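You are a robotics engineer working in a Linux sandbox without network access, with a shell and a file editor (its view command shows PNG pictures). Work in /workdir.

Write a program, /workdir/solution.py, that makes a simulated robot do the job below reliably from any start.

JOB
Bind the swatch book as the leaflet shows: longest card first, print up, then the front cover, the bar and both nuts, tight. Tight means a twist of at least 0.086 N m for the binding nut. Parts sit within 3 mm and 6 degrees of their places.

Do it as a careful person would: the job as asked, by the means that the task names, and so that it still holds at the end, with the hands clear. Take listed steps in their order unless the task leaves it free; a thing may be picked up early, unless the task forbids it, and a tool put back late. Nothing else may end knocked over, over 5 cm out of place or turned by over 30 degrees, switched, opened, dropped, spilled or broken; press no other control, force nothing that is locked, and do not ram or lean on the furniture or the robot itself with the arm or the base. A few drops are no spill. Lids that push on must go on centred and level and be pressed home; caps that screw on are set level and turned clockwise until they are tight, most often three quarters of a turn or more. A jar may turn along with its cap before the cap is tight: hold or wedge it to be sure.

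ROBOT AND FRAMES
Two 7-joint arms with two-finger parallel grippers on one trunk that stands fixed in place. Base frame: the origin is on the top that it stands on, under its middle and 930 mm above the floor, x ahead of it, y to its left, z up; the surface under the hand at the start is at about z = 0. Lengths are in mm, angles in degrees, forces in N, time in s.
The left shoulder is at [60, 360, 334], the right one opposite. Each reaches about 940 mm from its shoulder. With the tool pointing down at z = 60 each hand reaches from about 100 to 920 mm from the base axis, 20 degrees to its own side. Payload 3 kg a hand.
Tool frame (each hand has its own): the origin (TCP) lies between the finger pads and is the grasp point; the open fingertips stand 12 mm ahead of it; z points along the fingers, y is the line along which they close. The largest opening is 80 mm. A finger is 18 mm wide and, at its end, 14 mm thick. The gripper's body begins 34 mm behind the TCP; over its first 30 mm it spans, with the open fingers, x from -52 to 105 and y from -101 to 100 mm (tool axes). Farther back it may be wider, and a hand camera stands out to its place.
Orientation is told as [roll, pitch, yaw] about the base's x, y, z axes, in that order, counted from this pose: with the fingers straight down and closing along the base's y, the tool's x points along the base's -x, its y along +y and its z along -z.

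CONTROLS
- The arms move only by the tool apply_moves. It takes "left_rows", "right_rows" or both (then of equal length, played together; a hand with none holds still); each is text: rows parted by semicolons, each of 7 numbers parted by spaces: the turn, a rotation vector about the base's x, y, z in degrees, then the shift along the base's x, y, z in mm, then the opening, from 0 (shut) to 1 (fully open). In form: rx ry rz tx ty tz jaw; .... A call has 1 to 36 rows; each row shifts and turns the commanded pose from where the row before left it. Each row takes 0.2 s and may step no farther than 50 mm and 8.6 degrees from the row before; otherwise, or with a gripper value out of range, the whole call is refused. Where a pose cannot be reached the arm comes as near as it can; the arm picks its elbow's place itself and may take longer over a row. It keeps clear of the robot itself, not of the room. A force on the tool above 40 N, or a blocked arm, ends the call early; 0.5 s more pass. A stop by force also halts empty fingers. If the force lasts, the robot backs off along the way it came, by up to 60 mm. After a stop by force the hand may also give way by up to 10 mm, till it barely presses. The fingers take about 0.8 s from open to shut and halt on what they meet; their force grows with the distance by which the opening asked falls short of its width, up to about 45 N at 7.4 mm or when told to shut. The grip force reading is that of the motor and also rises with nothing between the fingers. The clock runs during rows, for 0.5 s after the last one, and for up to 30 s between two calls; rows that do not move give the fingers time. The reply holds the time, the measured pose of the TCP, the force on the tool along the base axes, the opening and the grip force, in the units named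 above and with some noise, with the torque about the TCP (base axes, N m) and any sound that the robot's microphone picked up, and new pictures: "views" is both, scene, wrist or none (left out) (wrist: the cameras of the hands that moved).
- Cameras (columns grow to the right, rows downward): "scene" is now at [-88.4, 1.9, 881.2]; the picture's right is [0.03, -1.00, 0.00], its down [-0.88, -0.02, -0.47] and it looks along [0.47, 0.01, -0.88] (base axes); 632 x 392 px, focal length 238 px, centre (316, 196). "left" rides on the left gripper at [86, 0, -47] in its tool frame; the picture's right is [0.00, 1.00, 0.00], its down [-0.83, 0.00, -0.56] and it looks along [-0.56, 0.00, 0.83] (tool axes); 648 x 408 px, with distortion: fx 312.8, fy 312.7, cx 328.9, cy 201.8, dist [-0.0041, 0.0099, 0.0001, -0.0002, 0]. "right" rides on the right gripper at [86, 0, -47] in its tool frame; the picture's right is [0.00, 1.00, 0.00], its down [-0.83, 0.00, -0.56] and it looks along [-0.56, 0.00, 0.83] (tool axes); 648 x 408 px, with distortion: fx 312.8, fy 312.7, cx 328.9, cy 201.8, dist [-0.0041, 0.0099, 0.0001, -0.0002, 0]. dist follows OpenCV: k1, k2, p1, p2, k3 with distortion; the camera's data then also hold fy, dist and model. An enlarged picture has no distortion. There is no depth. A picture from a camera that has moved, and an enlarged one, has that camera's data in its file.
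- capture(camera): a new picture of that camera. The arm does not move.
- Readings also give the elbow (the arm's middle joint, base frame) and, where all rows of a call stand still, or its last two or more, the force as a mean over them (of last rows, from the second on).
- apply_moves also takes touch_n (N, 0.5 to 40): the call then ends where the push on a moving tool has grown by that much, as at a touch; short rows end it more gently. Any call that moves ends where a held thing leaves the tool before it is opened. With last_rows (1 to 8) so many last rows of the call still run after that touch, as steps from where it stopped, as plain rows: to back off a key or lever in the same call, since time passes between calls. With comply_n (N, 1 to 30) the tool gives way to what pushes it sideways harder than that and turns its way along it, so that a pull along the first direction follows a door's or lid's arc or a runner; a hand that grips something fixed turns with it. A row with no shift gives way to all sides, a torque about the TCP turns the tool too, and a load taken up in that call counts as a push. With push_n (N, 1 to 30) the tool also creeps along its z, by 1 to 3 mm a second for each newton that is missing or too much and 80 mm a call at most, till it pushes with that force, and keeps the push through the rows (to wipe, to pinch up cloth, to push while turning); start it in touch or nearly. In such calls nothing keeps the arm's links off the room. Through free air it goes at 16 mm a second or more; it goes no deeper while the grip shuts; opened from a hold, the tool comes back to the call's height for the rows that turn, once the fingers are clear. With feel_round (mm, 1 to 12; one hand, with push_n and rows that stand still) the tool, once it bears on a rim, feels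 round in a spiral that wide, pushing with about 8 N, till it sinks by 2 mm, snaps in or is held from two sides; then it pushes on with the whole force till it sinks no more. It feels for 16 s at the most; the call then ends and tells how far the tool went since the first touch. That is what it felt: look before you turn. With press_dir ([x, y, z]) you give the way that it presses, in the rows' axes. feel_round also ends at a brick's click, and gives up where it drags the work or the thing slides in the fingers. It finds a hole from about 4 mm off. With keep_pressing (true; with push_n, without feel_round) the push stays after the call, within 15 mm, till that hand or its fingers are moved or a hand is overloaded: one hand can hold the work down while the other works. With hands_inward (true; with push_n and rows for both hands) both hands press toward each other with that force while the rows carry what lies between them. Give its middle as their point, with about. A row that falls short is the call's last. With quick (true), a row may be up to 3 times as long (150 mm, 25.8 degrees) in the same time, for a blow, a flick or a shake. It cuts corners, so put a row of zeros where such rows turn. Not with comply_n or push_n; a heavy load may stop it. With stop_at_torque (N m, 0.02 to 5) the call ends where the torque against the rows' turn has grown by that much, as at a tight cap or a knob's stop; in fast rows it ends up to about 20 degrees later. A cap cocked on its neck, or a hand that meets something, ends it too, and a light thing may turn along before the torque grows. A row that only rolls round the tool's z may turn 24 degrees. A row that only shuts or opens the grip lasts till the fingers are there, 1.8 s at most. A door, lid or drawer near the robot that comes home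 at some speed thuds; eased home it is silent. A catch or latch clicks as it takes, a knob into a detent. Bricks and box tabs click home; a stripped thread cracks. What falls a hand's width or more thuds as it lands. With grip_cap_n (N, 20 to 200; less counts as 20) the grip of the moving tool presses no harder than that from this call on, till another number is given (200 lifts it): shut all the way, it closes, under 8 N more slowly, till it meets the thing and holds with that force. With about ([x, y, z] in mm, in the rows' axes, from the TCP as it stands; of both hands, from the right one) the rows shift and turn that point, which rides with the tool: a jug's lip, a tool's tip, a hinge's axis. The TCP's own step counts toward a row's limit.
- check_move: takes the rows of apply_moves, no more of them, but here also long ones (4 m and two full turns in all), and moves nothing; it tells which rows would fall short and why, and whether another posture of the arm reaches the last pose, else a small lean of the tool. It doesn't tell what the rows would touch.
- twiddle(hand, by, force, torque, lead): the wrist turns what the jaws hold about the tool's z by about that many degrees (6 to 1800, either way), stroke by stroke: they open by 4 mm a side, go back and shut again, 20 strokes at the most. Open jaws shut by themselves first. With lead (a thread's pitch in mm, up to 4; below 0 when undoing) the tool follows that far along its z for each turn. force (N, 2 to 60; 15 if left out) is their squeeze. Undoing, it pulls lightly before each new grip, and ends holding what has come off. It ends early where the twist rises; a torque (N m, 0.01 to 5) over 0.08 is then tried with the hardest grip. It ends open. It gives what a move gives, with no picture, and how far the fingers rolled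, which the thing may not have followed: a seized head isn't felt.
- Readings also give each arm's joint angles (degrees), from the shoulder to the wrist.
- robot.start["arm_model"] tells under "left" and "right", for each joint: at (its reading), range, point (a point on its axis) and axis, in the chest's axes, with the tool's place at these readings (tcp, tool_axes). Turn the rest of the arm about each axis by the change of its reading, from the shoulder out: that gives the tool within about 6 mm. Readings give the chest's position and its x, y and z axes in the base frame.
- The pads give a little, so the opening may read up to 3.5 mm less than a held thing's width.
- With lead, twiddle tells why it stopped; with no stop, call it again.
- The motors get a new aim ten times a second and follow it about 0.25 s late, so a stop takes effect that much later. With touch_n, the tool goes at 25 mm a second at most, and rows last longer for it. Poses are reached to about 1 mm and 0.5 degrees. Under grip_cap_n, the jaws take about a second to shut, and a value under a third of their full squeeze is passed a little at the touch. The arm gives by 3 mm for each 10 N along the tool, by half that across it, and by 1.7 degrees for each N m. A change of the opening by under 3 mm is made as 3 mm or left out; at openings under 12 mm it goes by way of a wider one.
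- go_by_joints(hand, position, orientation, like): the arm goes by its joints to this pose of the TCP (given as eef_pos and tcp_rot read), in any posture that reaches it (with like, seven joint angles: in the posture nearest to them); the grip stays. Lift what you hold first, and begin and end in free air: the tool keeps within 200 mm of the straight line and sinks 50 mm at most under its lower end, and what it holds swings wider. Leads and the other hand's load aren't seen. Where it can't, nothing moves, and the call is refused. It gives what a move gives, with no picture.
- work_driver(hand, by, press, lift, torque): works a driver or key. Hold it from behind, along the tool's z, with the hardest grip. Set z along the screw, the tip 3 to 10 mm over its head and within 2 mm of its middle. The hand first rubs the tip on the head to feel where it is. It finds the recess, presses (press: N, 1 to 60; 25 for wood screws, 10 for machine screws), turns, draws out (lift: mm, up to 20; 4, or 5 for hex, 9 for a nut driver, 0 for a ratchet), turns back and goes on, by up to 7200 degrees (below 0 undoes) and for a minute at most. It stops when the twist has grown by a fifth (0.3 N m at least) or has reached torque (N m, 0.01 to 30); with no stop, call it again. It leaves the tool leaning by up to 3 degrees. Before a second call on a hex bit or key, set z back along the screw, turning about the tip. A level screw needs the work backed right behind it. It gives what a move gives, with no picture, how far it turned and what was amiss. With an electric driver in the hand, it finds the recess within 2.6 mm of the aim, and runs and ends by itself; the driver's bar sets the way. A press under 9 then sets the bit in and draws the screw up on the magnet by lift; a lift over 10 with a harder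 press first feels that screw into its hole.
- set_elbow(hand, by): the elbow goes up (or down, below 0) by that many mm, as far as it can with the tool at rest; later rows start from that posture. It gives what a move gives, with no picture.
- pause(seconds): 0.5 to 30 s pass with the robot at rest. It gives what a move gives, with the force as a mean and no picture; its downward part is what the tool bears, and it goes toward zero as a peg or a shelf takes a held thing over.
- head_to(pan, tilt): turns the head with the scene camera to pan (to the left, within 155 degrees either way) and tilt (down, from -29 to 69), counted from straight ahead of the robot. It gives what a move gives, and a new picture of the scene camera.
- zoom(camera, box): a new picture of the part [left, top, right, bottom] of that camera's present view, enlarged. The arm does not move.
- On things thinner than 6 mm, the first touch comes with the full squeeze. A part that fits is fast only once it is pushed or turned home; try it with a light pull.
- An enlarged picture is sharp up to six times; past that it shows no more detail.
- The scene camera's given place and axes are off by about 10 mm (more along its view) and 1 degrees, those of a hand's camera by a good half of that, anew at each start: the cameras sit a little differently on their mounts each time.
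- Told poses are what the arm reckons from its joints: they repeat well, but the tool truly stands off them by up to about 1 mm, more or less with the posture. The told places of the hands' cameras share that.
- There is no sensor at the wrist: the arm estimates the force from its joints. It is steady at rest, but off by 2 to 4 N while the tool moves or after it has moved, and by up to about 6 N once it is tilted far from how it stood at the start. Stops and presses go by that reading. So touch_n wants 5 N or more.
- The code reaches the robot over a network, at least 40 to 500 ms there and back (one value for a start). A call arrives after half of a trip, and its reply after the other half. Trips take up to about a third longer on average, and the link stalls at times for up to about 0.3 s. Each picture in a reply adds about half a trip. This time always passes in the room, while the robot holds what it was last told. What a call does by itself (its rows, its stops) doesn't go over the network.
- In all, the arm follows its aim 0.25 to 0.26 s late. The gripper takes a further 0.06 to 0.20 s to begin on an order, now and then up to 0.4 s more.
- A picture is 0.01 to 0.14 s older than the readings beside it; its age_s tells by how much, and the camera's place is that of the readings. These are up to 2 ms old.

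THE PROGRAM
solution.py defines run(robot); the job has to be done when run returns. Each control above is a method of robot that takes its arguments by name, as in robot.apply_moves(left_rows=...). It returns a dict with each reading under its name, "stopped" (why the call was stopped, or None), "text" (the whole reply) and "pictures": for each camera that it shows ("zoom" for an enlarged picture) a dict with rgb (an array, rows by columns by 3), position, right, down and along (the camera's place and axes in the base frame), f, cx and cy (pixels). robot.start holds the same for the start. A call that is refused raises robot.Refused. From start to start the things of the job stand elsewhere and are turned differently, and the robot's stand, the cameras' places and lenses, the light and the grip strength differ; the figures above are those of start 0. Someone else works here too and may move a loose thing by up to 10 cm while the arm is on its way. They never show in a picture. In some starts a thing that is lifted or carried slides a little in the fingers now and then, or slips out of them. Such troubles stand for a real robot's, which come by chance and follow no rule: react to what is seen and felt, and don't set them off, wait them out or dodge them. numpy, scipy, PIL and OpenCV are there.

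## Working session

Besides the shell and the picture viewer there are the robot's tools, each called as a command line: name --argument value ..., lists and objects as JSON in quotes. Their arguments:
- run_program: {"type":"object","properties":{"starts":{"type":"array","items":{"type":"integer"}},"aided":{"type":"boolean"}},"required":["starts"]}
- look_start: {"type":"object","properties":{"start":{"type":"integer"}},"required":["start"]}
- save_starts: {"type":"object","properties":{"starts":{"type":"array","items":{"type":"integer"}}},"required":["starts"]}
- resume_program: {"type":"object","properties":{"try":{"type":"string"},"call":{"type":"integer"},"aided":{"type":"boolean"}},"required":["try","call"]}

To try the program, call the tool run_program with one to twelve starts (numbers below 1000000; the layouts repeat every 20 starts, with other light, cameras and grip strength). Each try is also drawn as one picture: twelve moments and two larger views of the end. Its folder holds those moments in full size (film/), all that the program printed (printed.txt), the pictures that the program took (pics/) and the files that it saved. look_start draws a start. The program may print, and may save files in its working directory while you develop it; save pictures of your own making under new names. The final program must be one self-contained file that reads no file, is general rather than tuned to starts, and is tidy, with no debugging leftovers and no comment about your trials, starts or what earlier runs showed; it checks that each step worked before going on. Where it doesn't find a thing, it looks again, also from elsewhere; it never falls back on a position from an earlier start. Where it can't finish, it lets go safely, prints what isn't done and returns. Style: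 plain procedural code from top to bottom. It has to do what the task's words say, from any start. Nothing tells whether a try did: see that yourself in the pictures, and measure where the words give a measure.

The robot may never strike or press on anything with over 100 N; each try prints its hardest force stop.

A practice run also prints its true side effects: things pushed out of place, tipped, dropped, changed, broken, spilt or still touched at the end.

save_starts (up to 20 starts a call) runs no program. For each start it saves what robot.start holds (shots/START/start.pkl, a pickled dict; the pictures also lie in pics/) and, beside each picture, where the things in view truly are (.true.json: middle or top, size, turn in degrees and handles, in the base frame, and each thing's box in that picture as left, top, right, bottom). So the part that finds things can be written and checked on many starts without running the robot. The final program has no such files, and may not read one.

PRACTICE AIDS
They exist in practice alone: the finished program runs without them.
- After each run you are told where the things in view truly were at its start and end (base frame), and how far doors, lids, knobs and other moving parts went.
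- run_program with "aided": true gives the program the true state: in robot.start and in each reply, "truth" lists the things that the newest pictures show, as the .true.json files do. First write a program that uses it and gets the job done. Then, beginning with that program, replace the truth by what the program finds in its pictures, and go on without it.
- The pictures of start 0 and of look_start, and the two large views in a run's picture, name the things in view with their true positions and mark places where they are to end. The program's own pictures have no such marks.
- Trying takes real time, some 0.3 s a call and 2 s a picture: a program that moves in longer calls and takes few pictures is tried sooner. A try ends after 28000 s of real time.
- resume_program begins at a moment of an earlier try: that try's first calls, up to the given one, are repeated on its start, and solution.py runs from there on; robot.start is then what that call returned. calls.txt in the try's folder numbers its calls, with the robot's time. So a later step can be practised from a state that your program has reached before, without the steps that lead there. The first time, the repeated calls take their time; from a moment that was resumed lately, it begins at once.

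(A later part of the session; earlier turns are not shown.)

run_program --starts '[192,193,194,195,196,197,198,199,200,201,202,203]' --aided true

```text
start 192: the program ran to its end; ended at 322 s after 180 calls; force stops 0; side effects: none; picture: runs/047_start192/film.png
truly, at the start (base frame, mm): back cover middle [325.0, -95.0, 34.0], turned -90.0 degrees; red sample card middle [435.0, -207.0, 21.0], turned -90.0 degrees; blue sample card middle [310.0, 95.0, 21.0], turned -90.0 degrees; green sample card middle [305.0, -285.0, 21.0], turned -90.0 degrees; white sample card middle [450.0, 17.0, 21.0], turned -90.0 degrees; purple sample card middle [295.0, 17.0, 21.0], turned -90.0 degrees; orange sample card middle [460.0, -285.0, 21.0], turned -90.0 degrees; yellow sample card middle [465.0, 95.0, 21.0], turned -90.0 degrees; front cover middle [280.0, -207.0, 21.0], turned -90.0 degrees; binding bar middle [450.0, -95.0, 15.0], turned 0.0 degrees; binding nut middle [505.0, -67.0, 17.0], turned -90.0 degrees; binding nut middle [505.0, -123.0, 17.0], turned -90.0 degrees; sponge middle [510.0, -410.0, 16.0]; outsize tag pack middle [390.0, -400.0, 18.0], turned 174.0 degrees; job card middle [670.0, -420.0, 0.0], its own corners [[708.0, -483.0, 0.0], [708.0, -356.0, 0.0], [632.0, -356.0, 0.0], [632.0, -483.0, 0.0]], 100% lying open; swatch book leaflet middle [680.0, -124.0, 133.0], turned -93.0 degrees
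truly, at the end (base frame, mm): back cover middle [325.0, -95.0, 34.0], turned -90.0 degrees; red sample card middle [330.0, -96.0, 17.0], turned -89.0 degrees; blue sample card middle [336.0, -96.0, 20.0], turned -89.0 degrees; green sample card middle [341.0, -95.0, 23.0], turned -90.0 degrees; white sample card middle [345.0, -95.0, 26.0], turned -90.0 degrees; purple sample card middle [294.0, 17.0, 21.0], turned -88.0 degrees; orange sample card middle [460.0, -285.0, 21.0], turned -90.0 degrees; yellow sample card middle [465.0, 95.0, 21.0], turned -90.0 degrees; front cover middle [280.0, -207.0, 21.0], turned -90.0 degrees; binding bar middle [477.0, -87.0, 15.0], turned 43.0 degrees; binding nut middle [505.0, -67.0, 17.0], turned -90.0 degrees; binding nut middle [505.0, -123.0, 17.0], turned -90.0 degrees; beige work board middle [375.0, -95.0, 10.0], turned -90.0 degrees; printed sheet middle [555.0, 439.0, 118.0], its own corners [[750.0, 245.0, 118.0], [659.0, 693.0, 118.0], [360.0, 632.0, 118.0], [451.0, 185.0, 118.0]], 100% lying open; printed sheet middle [555.0, 436.0, 118.0], its own corners [[748.0, 241.0, 118.0], [661.0, 689.0, 118.0], [361.0, 631.0, 118.0], [449.0, 182.0, 118.0]], 100% lying open; printed sheet middle [555.0, 432.0, 117.0], its own corners [[750.0, 238.0, 117.0], [659.0, 686.0, 117.0], [360.0, 626.0, 117.0], [451.0, 178.0, 117.0]], 100% lying open
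Not done: purple card, orange card, yellow card, front cover, bar, outer nut, inner nut
calls 180 time 322.2

start 193: the program ran to its end; ended at 378 s after 198 calls; force stops 3, the hardest at 40 N; side effects: none; picture: runs/047_start193/film.png
truly, at the start (base frame, mm): back cover middle [325.0, 5.0, 34.0], turned -90.0 degrees; red sample card middle [435.0, -107.0, 21.0], turned -90.0 degrees; blue sample card middle [310.0, 195.0, 21.0], turned -90.0 degrees; green sample card middle [305.0, -185.0, 21.0], turned -90.0 degrees; white sample card middle [450.0, 117.0, 21.0], turned -90.0 degrees; purple sample card middle [295.0, 117.0, 21.0], turned -90.0 degrees; orange sample card middle [460.0, -185.0, 21.0], turned -90.0 degrees; yellow sample card middle [465.0, 195.0, 21.0], turned -90.0 degrees; front cover middle [280.0, -107.0, 21.0], turned -90.0 degrees; binding bar middle [450.0, 5.0, 15.0], turned 0.0 degrees; binding nut middle [505.0, 33.0, 17.0], turned -90.0 degrees; binding nut middle [494.0, -35.0, 17.0], turned 169.0 degrees; printed sheet middle [555.0, 509.0, 113.0], its own corners [[751.0, 316.0, 113.0], [658.0, 764.0, 113.0], [359.0, 702.0, 113.0], [452.0, 254.0, 113.0]], 100% lying open; sponge middle [510.0, -310.0, 16.0]; printed sheet middle [555.0, 512.0, 114.0], its own corners [[749.0, 318.0, 114.0], [660.0, 766.0, 114.0], [361.0, 707.0, 114.0], [450.0, 259.0, 114.0]], 100% lying open; printed sheet middle [555.0, 516.0, 115.0], its own corners [[750.0, 322.0, 115.0], [659.0, 770.0, 114.0], [360.0, 710.0, 114.0], [451.0, 262.0, 114.0]], 100% lying open
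truly, at the end (base frame, mm): back cover middle [324.0, 5.0, 34.0], turned -90.0 degrees; red sample card middle [328.0, 5.0, 17.0], turned -90.0 degrees; blue sample card middle [334.0, 5.0, 20.0], turned -90.0 degrees; green sample card middle [289.0, -59.0, 13.0], turned -88.0 degrees; white sample card middle [449.0, 117.0, 21.0], turned -90.0 degrees; purple sample card middle [294.0, 118.0, 21.0], turned -91.0 degrees; orange sample card middle [457.0, -185.0, 21.0], turned -90.0 degrees; yellow sample card middle [464.0, 195.0, 21.0], turned -90.0 degrees; front cover middle [277.0, -102.0, 21.0], turned -93.0 degrees; binding bar middle [448.0, 5.0, 15.0], turned 0.0 degrees; binding nut middle [503.0, 33.0, 17.0], turned -90.0 degrees; binding nut middle [492.0, -35.0, 17.0], turned 169.0 degrees; beige work board middle [373.0, 5.0, 10.0], turned -90.0 degrees; printed sheet middle [555.0, 539.0, 118.0], its own corners [[750.0, 345.0, 118.0], [659.0, 793.0, 118.0], [360.0, 732.0, 118.0], [451.0, 284.0, 118.0]], 100% lying open; printed sheet middle [555.0, 535.0, 118.0], its own corners [[748.0, 340.0, 118.0], [661.0, 789.0, 118.0], [362.0, 731.0, 118.0], [449.0, 282.0, 118.0]], 100% lying open; printed sheet middle [555.0, 532.0, 117.0], its own corners [[750.0, 338.0, 117.0], [659.0, 786.0, 117.0], [360.0, 726.0, 117.0], [451.0, 278.0, 117.0]], 100% lying open
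Not done: green card, white card, purple card, orange card, yellow card, front cover, bar, outer nut, inner nut
calls 198 time 378.4

start 194: the program ran to its end; ended at 417 s after 210 calls; force stops 2, the hardest at 40 N; side effects: none; picture: runs/047_start194/film.png
truly, at the start (base frame, mm): back cover middle [325.0, 5.0, 34.0], turned -90.0 degrees; red sample card middle [435.0, -107.0, 21.0], turned -90.0 degrees; blue sample card middle [310.0, 195.0, 21.0], turned -90.0 degrees; green sample card middle [305.0, -185.0, 21.0], turned -90.0 degrees; white sample card middle [450.0, 117.0, 21.0], turned -90.0 degrees; purple sample card middle [295.0, 117.0, 21.0], turned -90.0 degrees; orange sample card middle [460.0, -185.0, 21.0], turned -90.0 degrees; yellow sample card middle [465.0, 195.0, 21.0], turned -90.0 degrees; front cover middle [280.0, -107.0, 21.0], turned -90.0 degrees; binding bar middle [450.0, 5.0, 15.0], turned 0.0 degrees; binding nut middle [514.0, 41.0, 17.0], turned 73.0 degrees; binding nut middle [508.0, -3.0, 17.0], turned -96.0 degrees; sponge middle [510.0, -310.0, 16.0]; job card middle [670.0, -320.0, 0.0], its own corners [[708.0, -384.0, 0.0], [708.0, -256.0, 0.0], [632.0, -256.0, 0.0], [632.0, -384.0, 0.0]], 100% lying open; printed sheet middle [555.0, 509.0, 113.0], its own corners [[751.0, 316.0, 113.0], [658.0, 764.0, 113.0], [359.0, 702.0, 113.0], [452.0, 254.0, 113.0]], 100% lying open; printed sheet middle [555.0, 512.0, 114.0], its own corners [[749.0, 318.0, 114.0], [660.0, 766.0, 114.0], [361.0, 707.0, 114.0], [450.0, 259.0, 114.0]], 100% lying open
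truly, at the end (base frame, mm): back cover middle [323.0, 4.0, 34.0], turned -90.0 degrees; red sample card middle [328.0, 3.0, 17.0], turned -90.0 degrees; blue sample card middle [333.0, 3.0, 20.0], turned -90.0 degrees; green sample card middle [338.0, 4.0, 23.0], turned -90.0 degrees; white sample card middle [344.0, 4.0, 26.0], turned -90.0 degrees; purple sample card middle [295.0, 119.0, 21.0], turned -89.0 degrees; orange sample card middle [459.0, -186.0, 21.0], turned -90.0 degrees; yellow sample card middle [464.0, 194.0, 21.0], turned -90.0 degrees; front cover middle [279.0, -108.0, 21.0], turned -90.0 degrees; binding bar middle [474.0, 11.0, 15.0], turned 42.0 degrees; binding nut middle [513.0, 40.0, 17.0], turned 73.0 degrees; binding nut middle [512.0, 0.0, 17.0], turned -94.0 degrees; beige work board middle [374.0, 4.0, 10.0], turned -90.0 degrees; printed sheet middle [555.0, 539.0, 118.0], its own corners [[750.0, 345.0, 118.0], [659.0, 793.0, 118.0], [360.0, 732.0, 118.0], [451.0, 284.0, 118.0]], 100% lying open; printed sheet middle [555.0, 535.0, 118.0], its own corners [[748.0, 340.0, 118.0], [661.0, 789.0, 118.0], [362.0, 731.0, 118.0], [449.0, 282.0, 118.0]], 100% lying open; printed sheet middle [555.0, 532.0, 117.0], its own corners [[750.0, 338.0, 117.0], [659.0, 786.0, 117.0], [360.0, 726.0, 117.0], [451.0, 278.0, 117.0]], 100% lying open
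Not done: purple card, orange card, yellow card, front cover, bar, outer nut, inner nut
calls 210 time 416.7

start 195: the program ran to its end; ended at 299 s after 162 calls; force stops 0; side effects: none; picture: runs/047_start195/film.png
truly, at the start (base frame, mm): back cover middle [325.0, -95.0, 34.0], turned -90.0 degrees; red sample card middle [435.0, -207.0, 21.0], turned -90.0 degrees; blue sample card middle [310.0, 95.0, 21.0], turned -90.0 degrees; green sample card middle [305.0, -285.0, 21.0], turned -90.0 degrees; white sample card middle [450.0, 17.0, 21.0], turned -90.0 degrees; purple sample card middle [295.0, 17.0, 21.0], turned -90.0 degrees; orange sample card middle [460.0, -285.0, 21.0], turned -90.0 degrees; yellow sample card middle [465.0, 95.0, 21.0], turned -90.0 degrees; front cover middle [280.0, -207.0, 21.0], turned -90.0 degrees; binding bar middle [447.0, -107.0, 15.0], turned 175.0 degrees; binding nut middle [490.0, -60.0, 17.0], turned -13.0 degrees; binding nut middle [505.0, -123.0, 17.0], turned -90.0 degrees; sponge middle [510.0, -410.0, 16.0]; swatch book leaflet middle [675.0, -95.0, 133.0], turned -91.0 degrees; outsize tag pack middle [390.0, -400.0, 18.0], turned 174.0 degrees; rubber stamp middle [280.0, -390.0, 39.0], turned -90.0 degrees
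truly, at the end (base frame, mm): back cover middle [325.0, -95.0, 34.0], turned -90.0 degrees; red sample card middle [331.0, -96.0, 17.0], turned -90.0 degrees; blue sample card middle [336.0, -96.0, 20.0], turned -90.0 degrees; green sample card middle [346.0, -159.0, 13.0], turned -92.0 degrees; white sample card middle [346.0, -96.0, 23.0], turned -90.0 degrees; purple sample card middle [295.0, 17.0, 21.0], turned -90.0 degrees; orange sample card middle [460.0, -285.0, 21.0], turned -90.0 degrees; yellow sample card middle [465.0, 95.0, 21.0], turned -90.0 degrees; front cover middle [279.0, -204.0, 21.0], turned -92.0 degrees; binding bar middle [447.0, -107.0, 15.0], turned 175.0 degrees; binding nut middle [490.0, -60.0, 17.0], turned -13.0 degrees; binding nut middle [505.0, -123.0, 17.0], turned -90.0 degrees; beige work board middle [375.0, -95.0, 10.0], turned -90.0 degrees; printed sheet middle [555.0, 439.0, 118.0], its own corners [[750.0, 245.0, 118.0], [659.0, 693.0, 118.0], [360.0, 632.0, 118.0], [451.0, 184.0, 118.0]], 100% lying open; printed sheet middle [555.0, 435.0, 118.0], its own corners [[748.0, 240.0, 118.0], [661.0, 689.0, 118.0], [362.0, 631.0, 118.0], [449.0, 182.0, 118.0]], 100% lying open; printed sheet middle [555.0, 432.0, 117.0], its own corners [[750.0, 238.0, 117.0], [659.0, 686.0, 117.0], [360.0, 626.0, 117.0], [451.0, 178.0, 117.0]], 100% lying open
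Not done: green card, purple card, orange card, yellow card, front cover, bar, outer nut, inner nut
calls 162 time 299.3

start 196: the program ran to its end; ended at 465 s after 233 calls; force stops 3, the hardest at 40 N; side effects: none; picture: runs/047_start196/film.png
truly, at the start (base frame, mm): back cover middle [325.0, -45.0, 34.0], turned -90.0 degrees; red sample card middle [435.0, -157.0, 21.0], turned -90.0 degrees; blue sample card middle [310.0, 145.0, 21.0], turned -90.0 degrees; green sample card middle [305.0, -235.0, 21.0], turned -90.0 degrees; white sample card middle [450.0, 67.0, 21.0], turned -90.0 degrees; purple sample card middle [295.0, 67.0, 21.0], turned -90.0 degrees; orange sample card middle [460.0, -235.0, 21.0], turned -90.0 degrees; yellow sample card middle [465.0, 145.0, 21.0], turned -90.0 degrees; front cover middle [280.0, -157.0, 21.0], turned -90.0 degrees; binding bar middle [450.0, -45.0, 15.0], turned 0.0 degrees; binding nut middle [524.0, -20.0, 17.0], turned -90.0 degrees; binding nut middle [505.0, -73.0, 17.0], turned -90.0 degrees; sponge middle [510.0, -360.0, 16.0]; outsize tag pack middle [390.0, -350.0, 18.0], turned 174.0 degrees; rubber stamp middle [280.0, -340.0, 39.0], turned -90.0 degrees; job card middle [670.0, -370.0, 0.0], its own corners [[708.0, -434.0, 0.0], [708.0, -306.0, 0.0], [632.0, -306.0, 0.0], [632.0, -434.0, 0.0]], 100% lying open
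truly, at the end (base frame, mm): back cover middle [324.0, -46.0, 34.0], turned -90.0 degrees; red sample card middle [329.0, -46.0, 17.0], turned -89.0 degrees; blue sample card middle [334.0, -46.0, 20.0], turned -89.0 degrees; green sample card middle [339.0, -46.0, 23.0], turned -89.0 degrees; white sample card middle [326.0, 24.0, 13.0], turned -94.0 degrees; purple sample card middle [349.0, -46.0, 26.0], turned -89.0 degrees; orange sample card middle [459.0, -236.0, 21.0], turned -90.0 degrees; yellow sample card middle [464.0, 144.0, 21.0], turned -90.0 degrees; front cover middle [279.0, -158.0, 21.0], turned -90.0 degrees; binding bar middle [449.0, -46.0, 15.0], turned 0.0 degrees; binding nut middle [523.0, -21.0, 17.0], turned -90.0 degrees; binding nut middle [504.0, -74.0, 17.0], turned -90.0 degrees; beige work board middle [374.0, -46.0, 10.0], turned -90.0 degrees; printed sheet middle [555.0, 489.0, 118.0], its own corners [[750.0, 295.0, 118.0], [659.0, 743.0, 118.0], [360.0, 682.0, 118.0], [451.0, 234.0, 118.0]], 100% lying open; printed sheet middle [555.0, 485.0, 118.0], its own corners [[748.0, 290.0, 118.0], [661.0, 739.0, 118.0], [362.0, 681.0, 118.0], [449.0, 232.0, 118.0]], 100% lying open; printed sheet middle [555.0, 482.0, 117.0], its own corners [[750.0, 288.0, 117.0], [659.0, 736.0, 117.0], [360.0, 676.0, 117.0], [451.0, 228.0, 117.0]], 100% lying open
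Not done: white card, orange card, yellow card, front cover, bar, outer nut, inner nut
calls 233 time 465.3

start 197: the program ran to its end; ended at 323 s after 182 calls; force stops 2, the hardest at 40 N; side effects: none; picture: runs/047_start197/film.png
truly, at the start (base frame, mm): back cover middle [325.0, -45.0, 34.0], turned -90.0 degrees; red sample card middle [435.0, -157.0, 21.0], turned -90.0 degrees; blue sample card middle [310.0, 145.0, 21.0], turned -90.0 degrees; green sample card middle [305.0, -235.0, 21.0], turned -90.0 degrees; white sample card middle [450.0, 67.0, 21.0], turned -90.0 degrees; purple sample card middle [295.0, 67.0, 21.0], turned -90.0 degrees; orange sample card middle [460.0, -235.0, 21.0], turned -90.0 degrees; yellow sample card middle [465.0, 145.0, 21.0], turned -90.0 degrees; front cover middle [280.0, -157.0, 21.0], turned -90.0 degrees; binding bar middle [450.0, -45.0, 15.0], turned 0.0 degrees; binding nut middle [497.0, -35.0, 17.0], turned -24.0 degrees; binding nut middle [505.0, -73.0, 17.0], turned -90.0 degrees; outsize tag pack middle [390.0, -350.0, 18.0], turned 174.0 degrees; sponge middle [510.0, -360.0, 16.0]; rubber stamp middle [280.0, -340.0, 39.0], turned -90.0 degrees; swatch book leaflet middle [668.0, -62.0, 133.0], turned -94.0 degrees
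truly, at the end (base frame, mm): back cover middle [325.0, -45.0, 34.0], turned -90.0 degrees; red sample card middle [330.0, -45.0, 17.0], turned -90.0 degrees; blue sample card middle [336.0, -46.0, 20.0], turned -89.0 degrees; green sample card middle [340.0, -45.0, 23.0], turned -90.0 degrees; white sample card middle [450.0, 67.0, 21.0], turned -90.0 degrees; purple sample card middle [295.0, 67.0, 21.0], turned -90.0 degrees; orange sample card middle [460.0, -235.0, 21.0], turned -90.0 degrees; yellow sample card middle [465.0, 145.0, 21.0], turned -90.0 degrees; front cover middle [280.0, -157.0, 21.0], turned -90.0 degrees; binding bar middle [476.0, -37.0, 15.0], turned 44.0 degrees; binding nut middle [500.0, -32.0, 17.0], turned -27.0 degrees; binding nut middle [505.0, -73.0, 17.0], turned -90.0 degrees; beige work board middle [375.0, -45.0, 10.0], turned -90.0 degrees; printed sheet middle [555.0, 489.0, 118.0], its own corners [[750.0, 295.0, 118.0], [659.0, 743.0, 118.0], [360.0, 682.0, 118.0], [451.0, 235.0, 118.0]], 100% lying open; printed sheet middle [555.0, 486.0, 118.0], its own corners [[748.0, 291.0, 118.0], [661.0, 739.0, 118.0], [361.0, 681.0, 118.0], [449.0, 232.0, 118.0]], 100% lying open; printed sheet middle [555.0, 482.0, 117.0], its own corners [[750.0, 288.0, 117.0], [659.0, 736.0, 117.0], [360.0, 676.0, 117.0], [451.0, 228.0, 117.0]], 100% lying open
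Not done: white card, purple card, orange card, yellow card, front cover, bar, outer nut, inner nut
calls 182 time 322.9

start 198: the program ran to its end; ended at 475 s after 239 calls; force stops 3, the hardest at 40 N; side effects: none; picture: runs/047_start198/film.png
truly, at the start (base frame, mm): back cover middle [325.0, 105.0, 34.0], turned -90.0 degrees; red sample card middle [435.0, -7.0, 21.0], turned -90.0 degrees; blue sample card middle [310.0, 295.0, 21.0], turned -90.0 degrees; green sample card middle [305.0, -85.0, 21.0], turned -90.0 degrees; white sample card middle [450.0, 217.0, 21.0], turned -90.0 degrees; purple sample card middle [295.0, 217.0, 21.0], turned -90.0 degrees; orange sample card middle [460.0, -85.0, 21.0], turned -90.0 degrees; yellow sample card middle [465.0, 295.0, 21.0], turned -90.0 degrees; front cover middle [280.0, -7.0, 21.0], turned -90.0 degrees; binding bar middle [450.0, 105.0, 15.0], turned 0.0 degrees; binding nut middle [505.0, 133.0, 17.0], turned -90.0 degrees; binding nut middle [492.0, 94.0, 17.0], turned -84.0 degrees; printed sheet middle [555.0, 609.0, 113.0], its own corners [[751.0, 416.0, 113.0], [658.0, 864.0, 113.0], [359.0, 802.0, 113.0], [452.0, 354.0, 113.0]], 100% lying open; printed sheet middle [555.0, 612.0, 114.0], its own corners [[749.0, 418.0, 114.0], [660.0, 866.0, 114.0], [361.0, 807.0, 114.0], [450.0, 359.0, 114.0]], 100% lying open; printed sheet middle [555.0, 616.0, 115.0], its own corners [[750.0, 422.0, 115.0], [659.0, 870.0, 114.0], [360.0, 810.0, 114.0], [451.0, 362.0, 114.0]], 100% lying open; printed sheet middle [555.0, 619.0, 115.0], its own corners [[748.0, 424.0, 115.0], [661.0, 872.0, 115.0], [362.0, 814.0, 115.0], [449.0, 365.0, 115.0]], 100% lying open
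truly, at the end (base frame, mm): back cover middle [325.0, 105.0, 34.0], turned -90.0 degrees; red sample card middle [329.0, 105.0, 17.0], turned -90.0 degrees; blue sample card middle [335.0, 104.0, 20.0], turned -90.0 degrees; green sample card middle [340.0, 105.0, 23.0], turned -90.0 degrees; white sample card middle [450.0, 217.0, 21.0], turned -90.0 degrees; purple sample card middle [295.0, 217.0, 21.0], turned -90.0 degrees; orange sample card middle [460.0, -85.0, 21.0], turned -90.0 degrees; yellow sample card middle [465.0, 295.0, 21.0], turned -90.0 degrees; front cover middle [265.0, -5.0, 21.0], turned -93.0 degrees; binding bar middle [450.0, 105.0, 15.0], turned 0.0 degrees; binding nut middle [505.0, 133.0, 17.0], turned -90.0 degrees; binding nut middle [472.0, 98.0, 17.0], turned -72.0 degrees; beige work board middle [375.0, 105.0, 10.0], turned -90.0 degrees; printed sheet middle [555.0, 609.0, 113.0], its own corners [[751.0, 416.0, 113.0], [658.0, 864.0, 113.0], [359.0, 802.0, 113.0], [452.0, 354.0, 113.0]], 100% lying open; printed sheet middle [555.0, 612.0, 114.0], its own corners [[749.0, 418.0, 114.0], [660.0, 866.0, 114.0], [361.0, 807.0, 114.0], [450.0, 359.0, 114.0]], 100% lying open; printed sheet middle [555.0, 616.0, 115.0], its own corners [[750.0, 422.0, 115.0], [659.0, 870.0, 114.0], [360.0, 810.0, 114.0], [451.0, 362.0, 114.0]], 100% lying open
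Not done: white card, purple card, orange card, yellow card, front cover, bar, outer nut, inner nut
calls 239 time 475.2

start 199: the program ran to its end; ended at 366 s after 171 calls; force stops 0; side effects: none; picture: runs/047_start199/film.png
truly, at the start (base frame, mm): back cover middle [325.0, 5.0, 34.0], turned -90.0 degrees; red sample card middle [435.0, -107.0, 21.0], turned -90.0 degrees; blue sample card middle [310.0, 195.0, 21.0], turned -90.0 degrees; green sample card middle [305.0, -185.0, 21.0], turned -90.0 degrees; white sample card middle [450.0, 117.0, 21.0], turned -90.0 degrees; purple sample card middle [295.0, 117.0, 21.0], turned -90.0 degrees; orange sample card middle [460.0, -185.0, 21.0], turned -90.0 degrees; yellow sample card middle [465.0, 195.0, 21.0], turned -90.0 degrees; front cover middle [280.0, -107.0, 21.0], turned -90.0 degrees; binding bar middle [450.0, 5.0, 15.0], turned 0.0 degrees; binding nut middle [505.0, -23.0, 17.0], turned -90.0 degrees; sponge middle [510.0, -310.0, 16.0]; job card middle [670.0, -320.0, 0.0], its own corners [[708.0, -384.0, 0.0], [708.0, -256.0, 0.0], [632.0, -256.0, 0.0], [632.0, -384.0, 0.0]], 100% lying open; outsize tag pack middle [390.0, -300.0, 18.0], turned 174.0 degrees; swatch book leaflet middle [676.0, 8.0, 133.0], turned -88.0 degrees; ink pad middle [620.0, -480.0, 8.0], turned 90.0 degrees
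truly, at the end (base frame, mm): back cover middle [325.0, 5.0, 34.0], turned -90.0 degrees; red sample card middle [331.0, 6.0, 17.0], turned -90.0 degrees; blue sample card middle [336.0, 5.0, 20.0], turned -90.0 degrees; green sample card middle [305.0, -185.0, 21.0], turned -90.0 degrees; white sample card middle [434.0, 96.0, 19.0], turned -98.0 degrees; purple sample card middle [216.0, 103.0, 14.0], turned -73.0 degrees; orange sample card middle [460.0, -185.0, 21.0], turned -90.0 degrees; yellow sample card middle [465.0, 195.0, 21.0], turned -90.0 degrees; front cover middle [280.0, -107.0, 21.0], turned -90.0 degrees; binding bar middle [450.0, 5.0, 15.0], turned 0.0 degrees; binding nut middle [510.0, 47.0, 17.0], turned -132.0 degrees; binding nut middle [505.0, -23.0, 17.0], turned -90.0 degrees; beige work board middle [375.0, 5.0, 10.0], turned -90.0 degrees; printed sheet middle [555.0, 539.0, 118.0], its own corners [[750.0, 345.0, 118.0], [659.0, 793.0, 118.0], [360.0, 732.0, 118.0], [451.0, 284.0, 118.0]], 100% lying open; printed sheet middle [555.0, 535.0, 118.0], its own corners [[748.0, 340.0, 118.0], [661.0, 789.0, 118.0], [362.0, 731.0, 118.0], [449.0, 282.0, 118.0]], 100% lying open; printed sheet middle [555.0, 532.0, 117.0], its own corners [[750.0, 338.0, 117.0], [659.0, 786.0, 117.0], [360.0, 726.0, 117.0], [451.0, 278.0, 117.0]], 100% lying open
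Not done: green card, white card, purple card, orange card, yellow card, front cover, bar, outer nut, inner nut
calls 171 time 365.5

start 200: the program ran to its end; ended at 438 s after 215 calls; force stops 1, the hardest at 40 N; side effects: none; picture: runs/047_start200/film.png
truly, at the start (base frame, mm): back cover middle [325.0, 5.0, 34.0], turned -90.0 degrees; red sample card middle [435.0, -107.0, 21.0], turned -90.0 degrees; blue sample card middle [310.0, 195.0, 21.0], turned -90.0 degrees; green sample card middle [305.0, -185.0, 21.0], turned -90.0 degrees; white sample card middle [450.0, 117.0, 21.0], turned -90.0 degrees; purple sample card middle [295.0, 117.0, 21.0], turned -90.0 degrees; orange sample card middle [460.0, -185.0, 21.0], turned -90.0 degrees; yellow sample card middle [465.0, 195.0, 21.0], turned -90.0 degrees; front cover middle [280.0, -107.0, 21.0], turned -90.0 degrees; binding bar middle [450.0, 5.0, 15.0], turned 0.0 degrees; binding nut middle [505.0, 33.0, 17.0], turned -90.0 degrees; binding nut middle [488.0, -5.0, 17.0], turned 88.0 degrees; printed sheet middle [555.0, 509.0, 113.0], its own corners [[751.0, 316.0, 113.0], [658.0, 764.0, 113.0], [359.0, 702.0, 113.0], [452.0, 254.0, 113.0]], 100% lying open; printed sheet middle [555.0, 512.0, 114.0], its own corners [[749.0, 318.0, 114.0], [660.0, 766.0, 114.0], [361.0, 707.0, 114.0], [450.0, 259.0, 114.0]], 100% lying open; printed sheet middle [555.0, 516.0, 115.0], its own corners [[750.0, 322.0, 115.0], [659.0, 770.0, 114.0], [360.0, 710.0, 114.0], [451.0, 262.0, 114.0]], 100% lying open; printed sheet bundle middle [556.0, 509.0, 102.0], turned 101.0 degrees
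truly, at the end (base frame, mm): back cover middle [325.0, 4.0, 34.0], turned -90.0 degrees; red sample card middle [330.0, 5.0, 16.0], turned -90.0 degrees; blue sample card middle [335.0, 4.0, 19.0], turned -90.0 degrees; green sample card middle [339.0, 4.0, 22.0], turned -90.0 degrees; white sample card middle [344.0, 4.0, 25.0], turned -90.0 degrees; purple sample card middle [350.0, 4.0, 28.0], turned -90.0 degrees; orange sample card middle [354.0, 4.0, 31.0], turned -90.0 degrees; yellow sample card middle [359.0, 4.0, 34.0], turned -90.0 degrees; front cover middle [280.0, -107.0, 21.0], turned -90.0 degrees; binding bar middle [450.0, 5.0, 15.0], turned 0.0 degrees; binding nut middle [505.0, 33.0, 17.0], turned -90.0 degrees; binding nut middle [488.0, -5.0, 17.0], turned 88.0 degrees; beige work board middle [375.0, 5.0, 10.0], turned -90.0 degrees; printed sheet middle [555.0, 539.0, 118.0], its own corners [[750.0, 345.0, 118.0], [659.0, 793.0, 118.0], [360.0, 732.0, 118.0], [451.0, 284.0, 118.0]], 100% lying open; printed sheet middle [555.0, 535.0, 118.0], its own corners [[748.0, 340.0, 118.0], [661.0, 789.0, 118.0], [362.0, 731.0, 118.0], [449.0, 282.0, 118.0]], 100% lying open; printed sheet middle [555.0, 532.0, 117.0], its own corners [[750.0, 338.0, 117.0], [659.0, 786.0, 117.0], [360.0, 726.0, 117.0], [451.0, 278.0, 117.0]], 100% lying open
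Not done: front cover, bar, outer nut, inner nut
calls 215 time 437.7

start 201: the program ran to its end; ended at 389 s after 214 calls; force stops 1, the hardest at 40 N; side effects: none; picture: runs/047_start201/film.png
truly, at the start (base frame, mm): back cover middle [325.0, -45.0, 34.0], turned -90.0 degrees; red sample card middle [435.0, -157.0, 21.0], turned -90.0 degrees; blue sample card middle [310.0, 145.0, 21.0], turned -90.0 degrees; green sample card middle [305.0, -235.0, 21.0], turned -90.0 degrees; white sample card middle [450.0, 67.0, 21.0], turned -90.0 degrees; purple sample card middle [295.0, 67.0, 21.0], turned -90.0 degrees; orange sample card middle [460.0, -235.0, 21.0], turned -90.0 degrees; yellow sample card middle [465.0, 145.0, 21.0], turned -90.0 degrees; front cover middle [280.0, -157.0, 21.0], turned -90.0 degrees; binding bar middle [450.0, -45.0, 15.0], turned 0.0 degrees; binding nut middle [505.0, -17.0, 17.0], turned -90.0 degrees; binding nut middle [505.0, -73.0, 17.0], turned -90.0 degrees; swatch book leaflet middle [679.0, -34.0, 133.0], turned -90.0 degrees; sponge middle [510.0, -360.0, 16.0]; outsize tag pack middle [390.0, -350.0, 18.0], turned 174.0 degrees; rubber stamp middle [280.0, -340.0, 39.0], turned -90.0 degrees
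truly, at the end (base frame, mm): back cover middle [325.0, -45.0, 34.0], turned -90.0 degrees; red sample card middle [331.0, -46.0, 16.0], turned -90.0 degrees; blue sample card middle [335.0, -46.0, 19.0], turned -90.0 degrees; green sample card middle [341.0, -46.0, 22.0], turned -90.0 degrees; white sample card middle [346.0, -45.0, 25.0], turned -90.0 degrees; purple sample card middle [351.0, -45.0, 28.0], turned -90.0 degrees; orange sample card middle [356.0, -46.0, 31.0], turned -90.0 degrees; yellow sample card middle [361.0, -45.0, 34.0], turned -91.0 degrees; front cover middle [280.0, -157.0, 21.0], turned -90.0 degrees; binding bar middle [450.0, -45.0, 15.0], turned 0.0 degrees; binding nut middle [505.0, -17.0, 17.0], turned -90.0 degrees; binding nut middle [505.0, -73.0, 17.0], turned -90.0 degrees; beige work board middle [375.0, -45.0, 10.0], turned -90.0 degrees; printed sheet middle [555.0, 489.0, 118.0], its own corners [[750.0, 295.0, 118.0], [659.0, 743.0, 118.0], [360.0, 682.0, 118.0], [451.0, 234.0, 118.0]], 100% lying open; printed sheet middle [555.0, 485.0, 118.0], its own corners [[748.0, 290.0, 118.0], [661.0, 739.0, 118.0], [362.0, 681.0, 118.0], [449.0, 232.0, 118.0]], 100% lying open; printed sheet middle [555.0, 482.0, 117.0], its own corners [[750.0, 288.0, 117.0], [659.0, 736.0, 117.0], [360.0, 676.0, 117.0], [451.0, 228.0, 117.0]], 100% lying open
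Not done: front cover, bar, outer nut, inner nut
calls 214 time 389.2

start 202: the program ran to its end; ended at 431 s after 201 calls; force stops 2, the hardest at 40 N; side effects: none; picture: runs/047_start202/film.png
truly, at the start (base frame, mm): back cover middle [325.0, 5.0, 34.0], turned -90.0 degrees; red sample card middle [435.0, -107.0, 21.0], turned -90.0 degrees; blue sample card middle [310.0, 195.0, 21.0], turned -90.0 degrees; green sample card middle [305.0, -185.0, 21.0], turned -90.0 degrees; white sample card middle [450.0, 117.0, 21.0], turned -90.0 degrees; purple sample card middle [295.0, 117.0, 21.0], turned -90.0 degrees; orange sample card middle [460.0, -185.0, 21.0], turned -90.0 degrees; yellow sample card middle [465.0, 195.0, 21.0], turned -90.0 degrees; front cover middle [280.0, -107.0, 21.0], turned -90.0 degrees; binding bar middle [450.0, 5.0, 15.0], turned 0.0 degrees; binding nut middle [525.0, 33.0, 17.0], turned -70.0 degrees; binding nut middle [505.0, -23.0, 17.0], turned -90.0 degrees; swatch book leaflet middle [684.0, -1.0, 133.0], turned -92.0 degrees; sponge middle [510.0, -310.0, 16.0]; printed sheet middle [555.0, 509.0, 113.0], its own corners [[750.0, 316.0, 113.0], [658.0, 764.0, 113.0], [359.0, 702.0, 113.0], [452.0, 255.0, 113.0]], 100% lying open; outsize tag pack middle [390.0, -300.0, 18.0], turned 174.0 degrees
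truly, at the end (base frame, mm): back cover middle [325.0, 5.0, 34.0], turned -90.0 degrees; red sample card middle [330.0, 4.0, 17.0], turned -90.0 degrees; blue sample card middle [335.0, 5.0, 20.0], turned -90.0 degrees; green sample card middle [340.0, 4.0, 23.0], turned -90.0 degrees; white sample card middle [450.0, 117.0, 21.0], turned -90.0 degrees; purple sample card middle [295.0, 117.0, 21.0], turned -90.0 degrees; orange sample card middle [460.0, -185.0, 21.0], turned -90.0 degrees; yellow sample card middle [465.0, 195.0, 21.0], turned -90.0 degrees; front cover middle [280.0, -107.0, 21.0], turned -90.0 degrees; binding bar middle [450.0, 5.0, 15.0], turned 0.0 degrees; binding nut middle [525.0, 33.0, 17.0], turned -70.0 degrees; binding nut middle [505.0, -23.0, 17.0], turned -90.0 degrees; beige work board middle [375.0, 5.0, 10.0], turned -90.0 degrees; printed sheet middle [555.0, 539.0, 118.0], its own corners [[750.0, 345.0, 118.0], [659.0, 793.0, 118.0], [360.0, 732.0, 118.0], [451.0, 285.0, 118.0]], 100% lying open; printed sheet middle [555.0, 536.0, 118.0], its own corners [[748.0, 341.0, 118.0], [661.0, 789.0, 118.0], [361.0, 731.0, 118.0], [449.0, 282.0, 118.0]], 100% lying open; printed sheet middle [555.0, 532.0, 117.0], its own corners [[750.0, 338.0, 117.0], [659.0, 786.0, 117.0], [360.0, 726.0, 117.0], [451.0, 278.0, 117.0]], 100% lying open
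Not done: white card, purple card, orange card, yellow card, front cover, bar, outer nut, inner nut
calls 201 time 431.1

start 203: the program ran to its end; ended at 453 s after 233 calls; force stops 1, the hardest at 40 N; side effects: none; picture: runs/047_start203/film.png
truly, at the start (base frame, mm): back cover middle [325.0, 5.0, 34.0], turned -90.0 degrees; red sample card middle [435.0, -107.0, 21.0], turned -90.0 degrees; blue sample card middle [310.0, 195.0, 21.0], turned -90.0 degrees; green sample card middle [305.0, -185.0, 21.0], turned -90.0 degrees; white sample card middle [450.0, 117.0, 21.0], turned -90.0 degrees; purple sample card middle [295.0, 117.0, 21.0], turned -90.0 degrees; orange sample card middle [460.0, -185.0, 21.0], turned -90.0 degrees; yellow sample card middle [465.0, 195.0, 21.0], turned -90.0 degrees; front cover middle [280.0, -107.0, 21.0], turned -90.0 degrees; binding bar middle [450.0, 5.0, 15.0], turned 0.0 degrees; binding nut middle [505.0, 33.0, 17.0], turned -90.0 degrees; binding nut middle [505.0, -23.0, 17.0], turned -90.0 degrees; swatch book leaflet middle [663.0, -27.0, 133.0], turned -91.0 degrees; sponge middle [510.0, -310.0, 16.0]; printed sheet middle [555.0, 509.0, 113.0], its own corners [[751.0, 316.0, 113.0], [658.0, 764.0, 113.0], [359.0, 702.0, 113.0], [452.0, 254.0, 113.0]], 100% lying open; printed sheet middle [555.0, 512.0, 114.0], its own corners [[749.0, 318.0, 114.0], [660.0, 766.0, 114.0], [361.0, 707.0, 114.0], [450.0, 259.0, 114.0]], 100% lying open
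truly, at the end (base frame, mm): back cover middle [325.0, 4.0, 34.0], turned -90.0 degrees; red sample card middle [330.0, 4.0, 17.0], turned -90.0 degrees; blue sample card middle [334.0, 4.0, 20.0], turned -90.0 degrees; green sample card middle [340.0, 4.0, 23.0], turned -90.0 degrees; white sample card middle [345.0, 4.0, 26.0], turned -90.0 degrees; purple sample card middle [350.0, 4.0, 29.0], turned -90.0 degrees; orange sample card middle [460.0, -185.0, 21.0], turned -90.0 degrees; yellow sample card middle [465.0, 195.0, 21.0], turned -90.0 degrees; front cover middle [280.0, -107.0, 21.0], turned -90.0 degrees; binding bar middle [450.0, 5.0, 15.0], turned 0.0 degrees; binding nut middle [505.0, 33.0, 17.0], turned -90.0 degrees; binding nut middle [505.0, -23.0, 17.0], turned -90.0 degrees; beige work board middle [375.0, 5.0, 10.0], turned -90.0 degrees; printed sheet middle [555.0, 539.0, 118.0], its own corners [[750.0, 345.0, 118.0], [659.0, 793.0, 118.0], [360.0, 732.0, 118.0], [451.0, 284.0, 118.0]], 100% lying open; printed sheet middle [555.0, 535.0, 118.0], its own corners [[748.0, 340.0, 118.0], [661.0, 789.0, 118.0], [362.0, 731.0, 118.0], [449.0, 282.0, 118.0]], 100% lying open; printed sheet middle [555.0, 532.0, 117.0], its own corners [[750.0, 338.0, 117.0], [659.0, 786.0, 117.0], [360.0, 726.0, 117.0], [451.0, 278.0, 117.0]], 100% lying open
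Not done: orange card, yellow card, front cover, bar, outer nut, inner nut
calls 233 time 452.7
```

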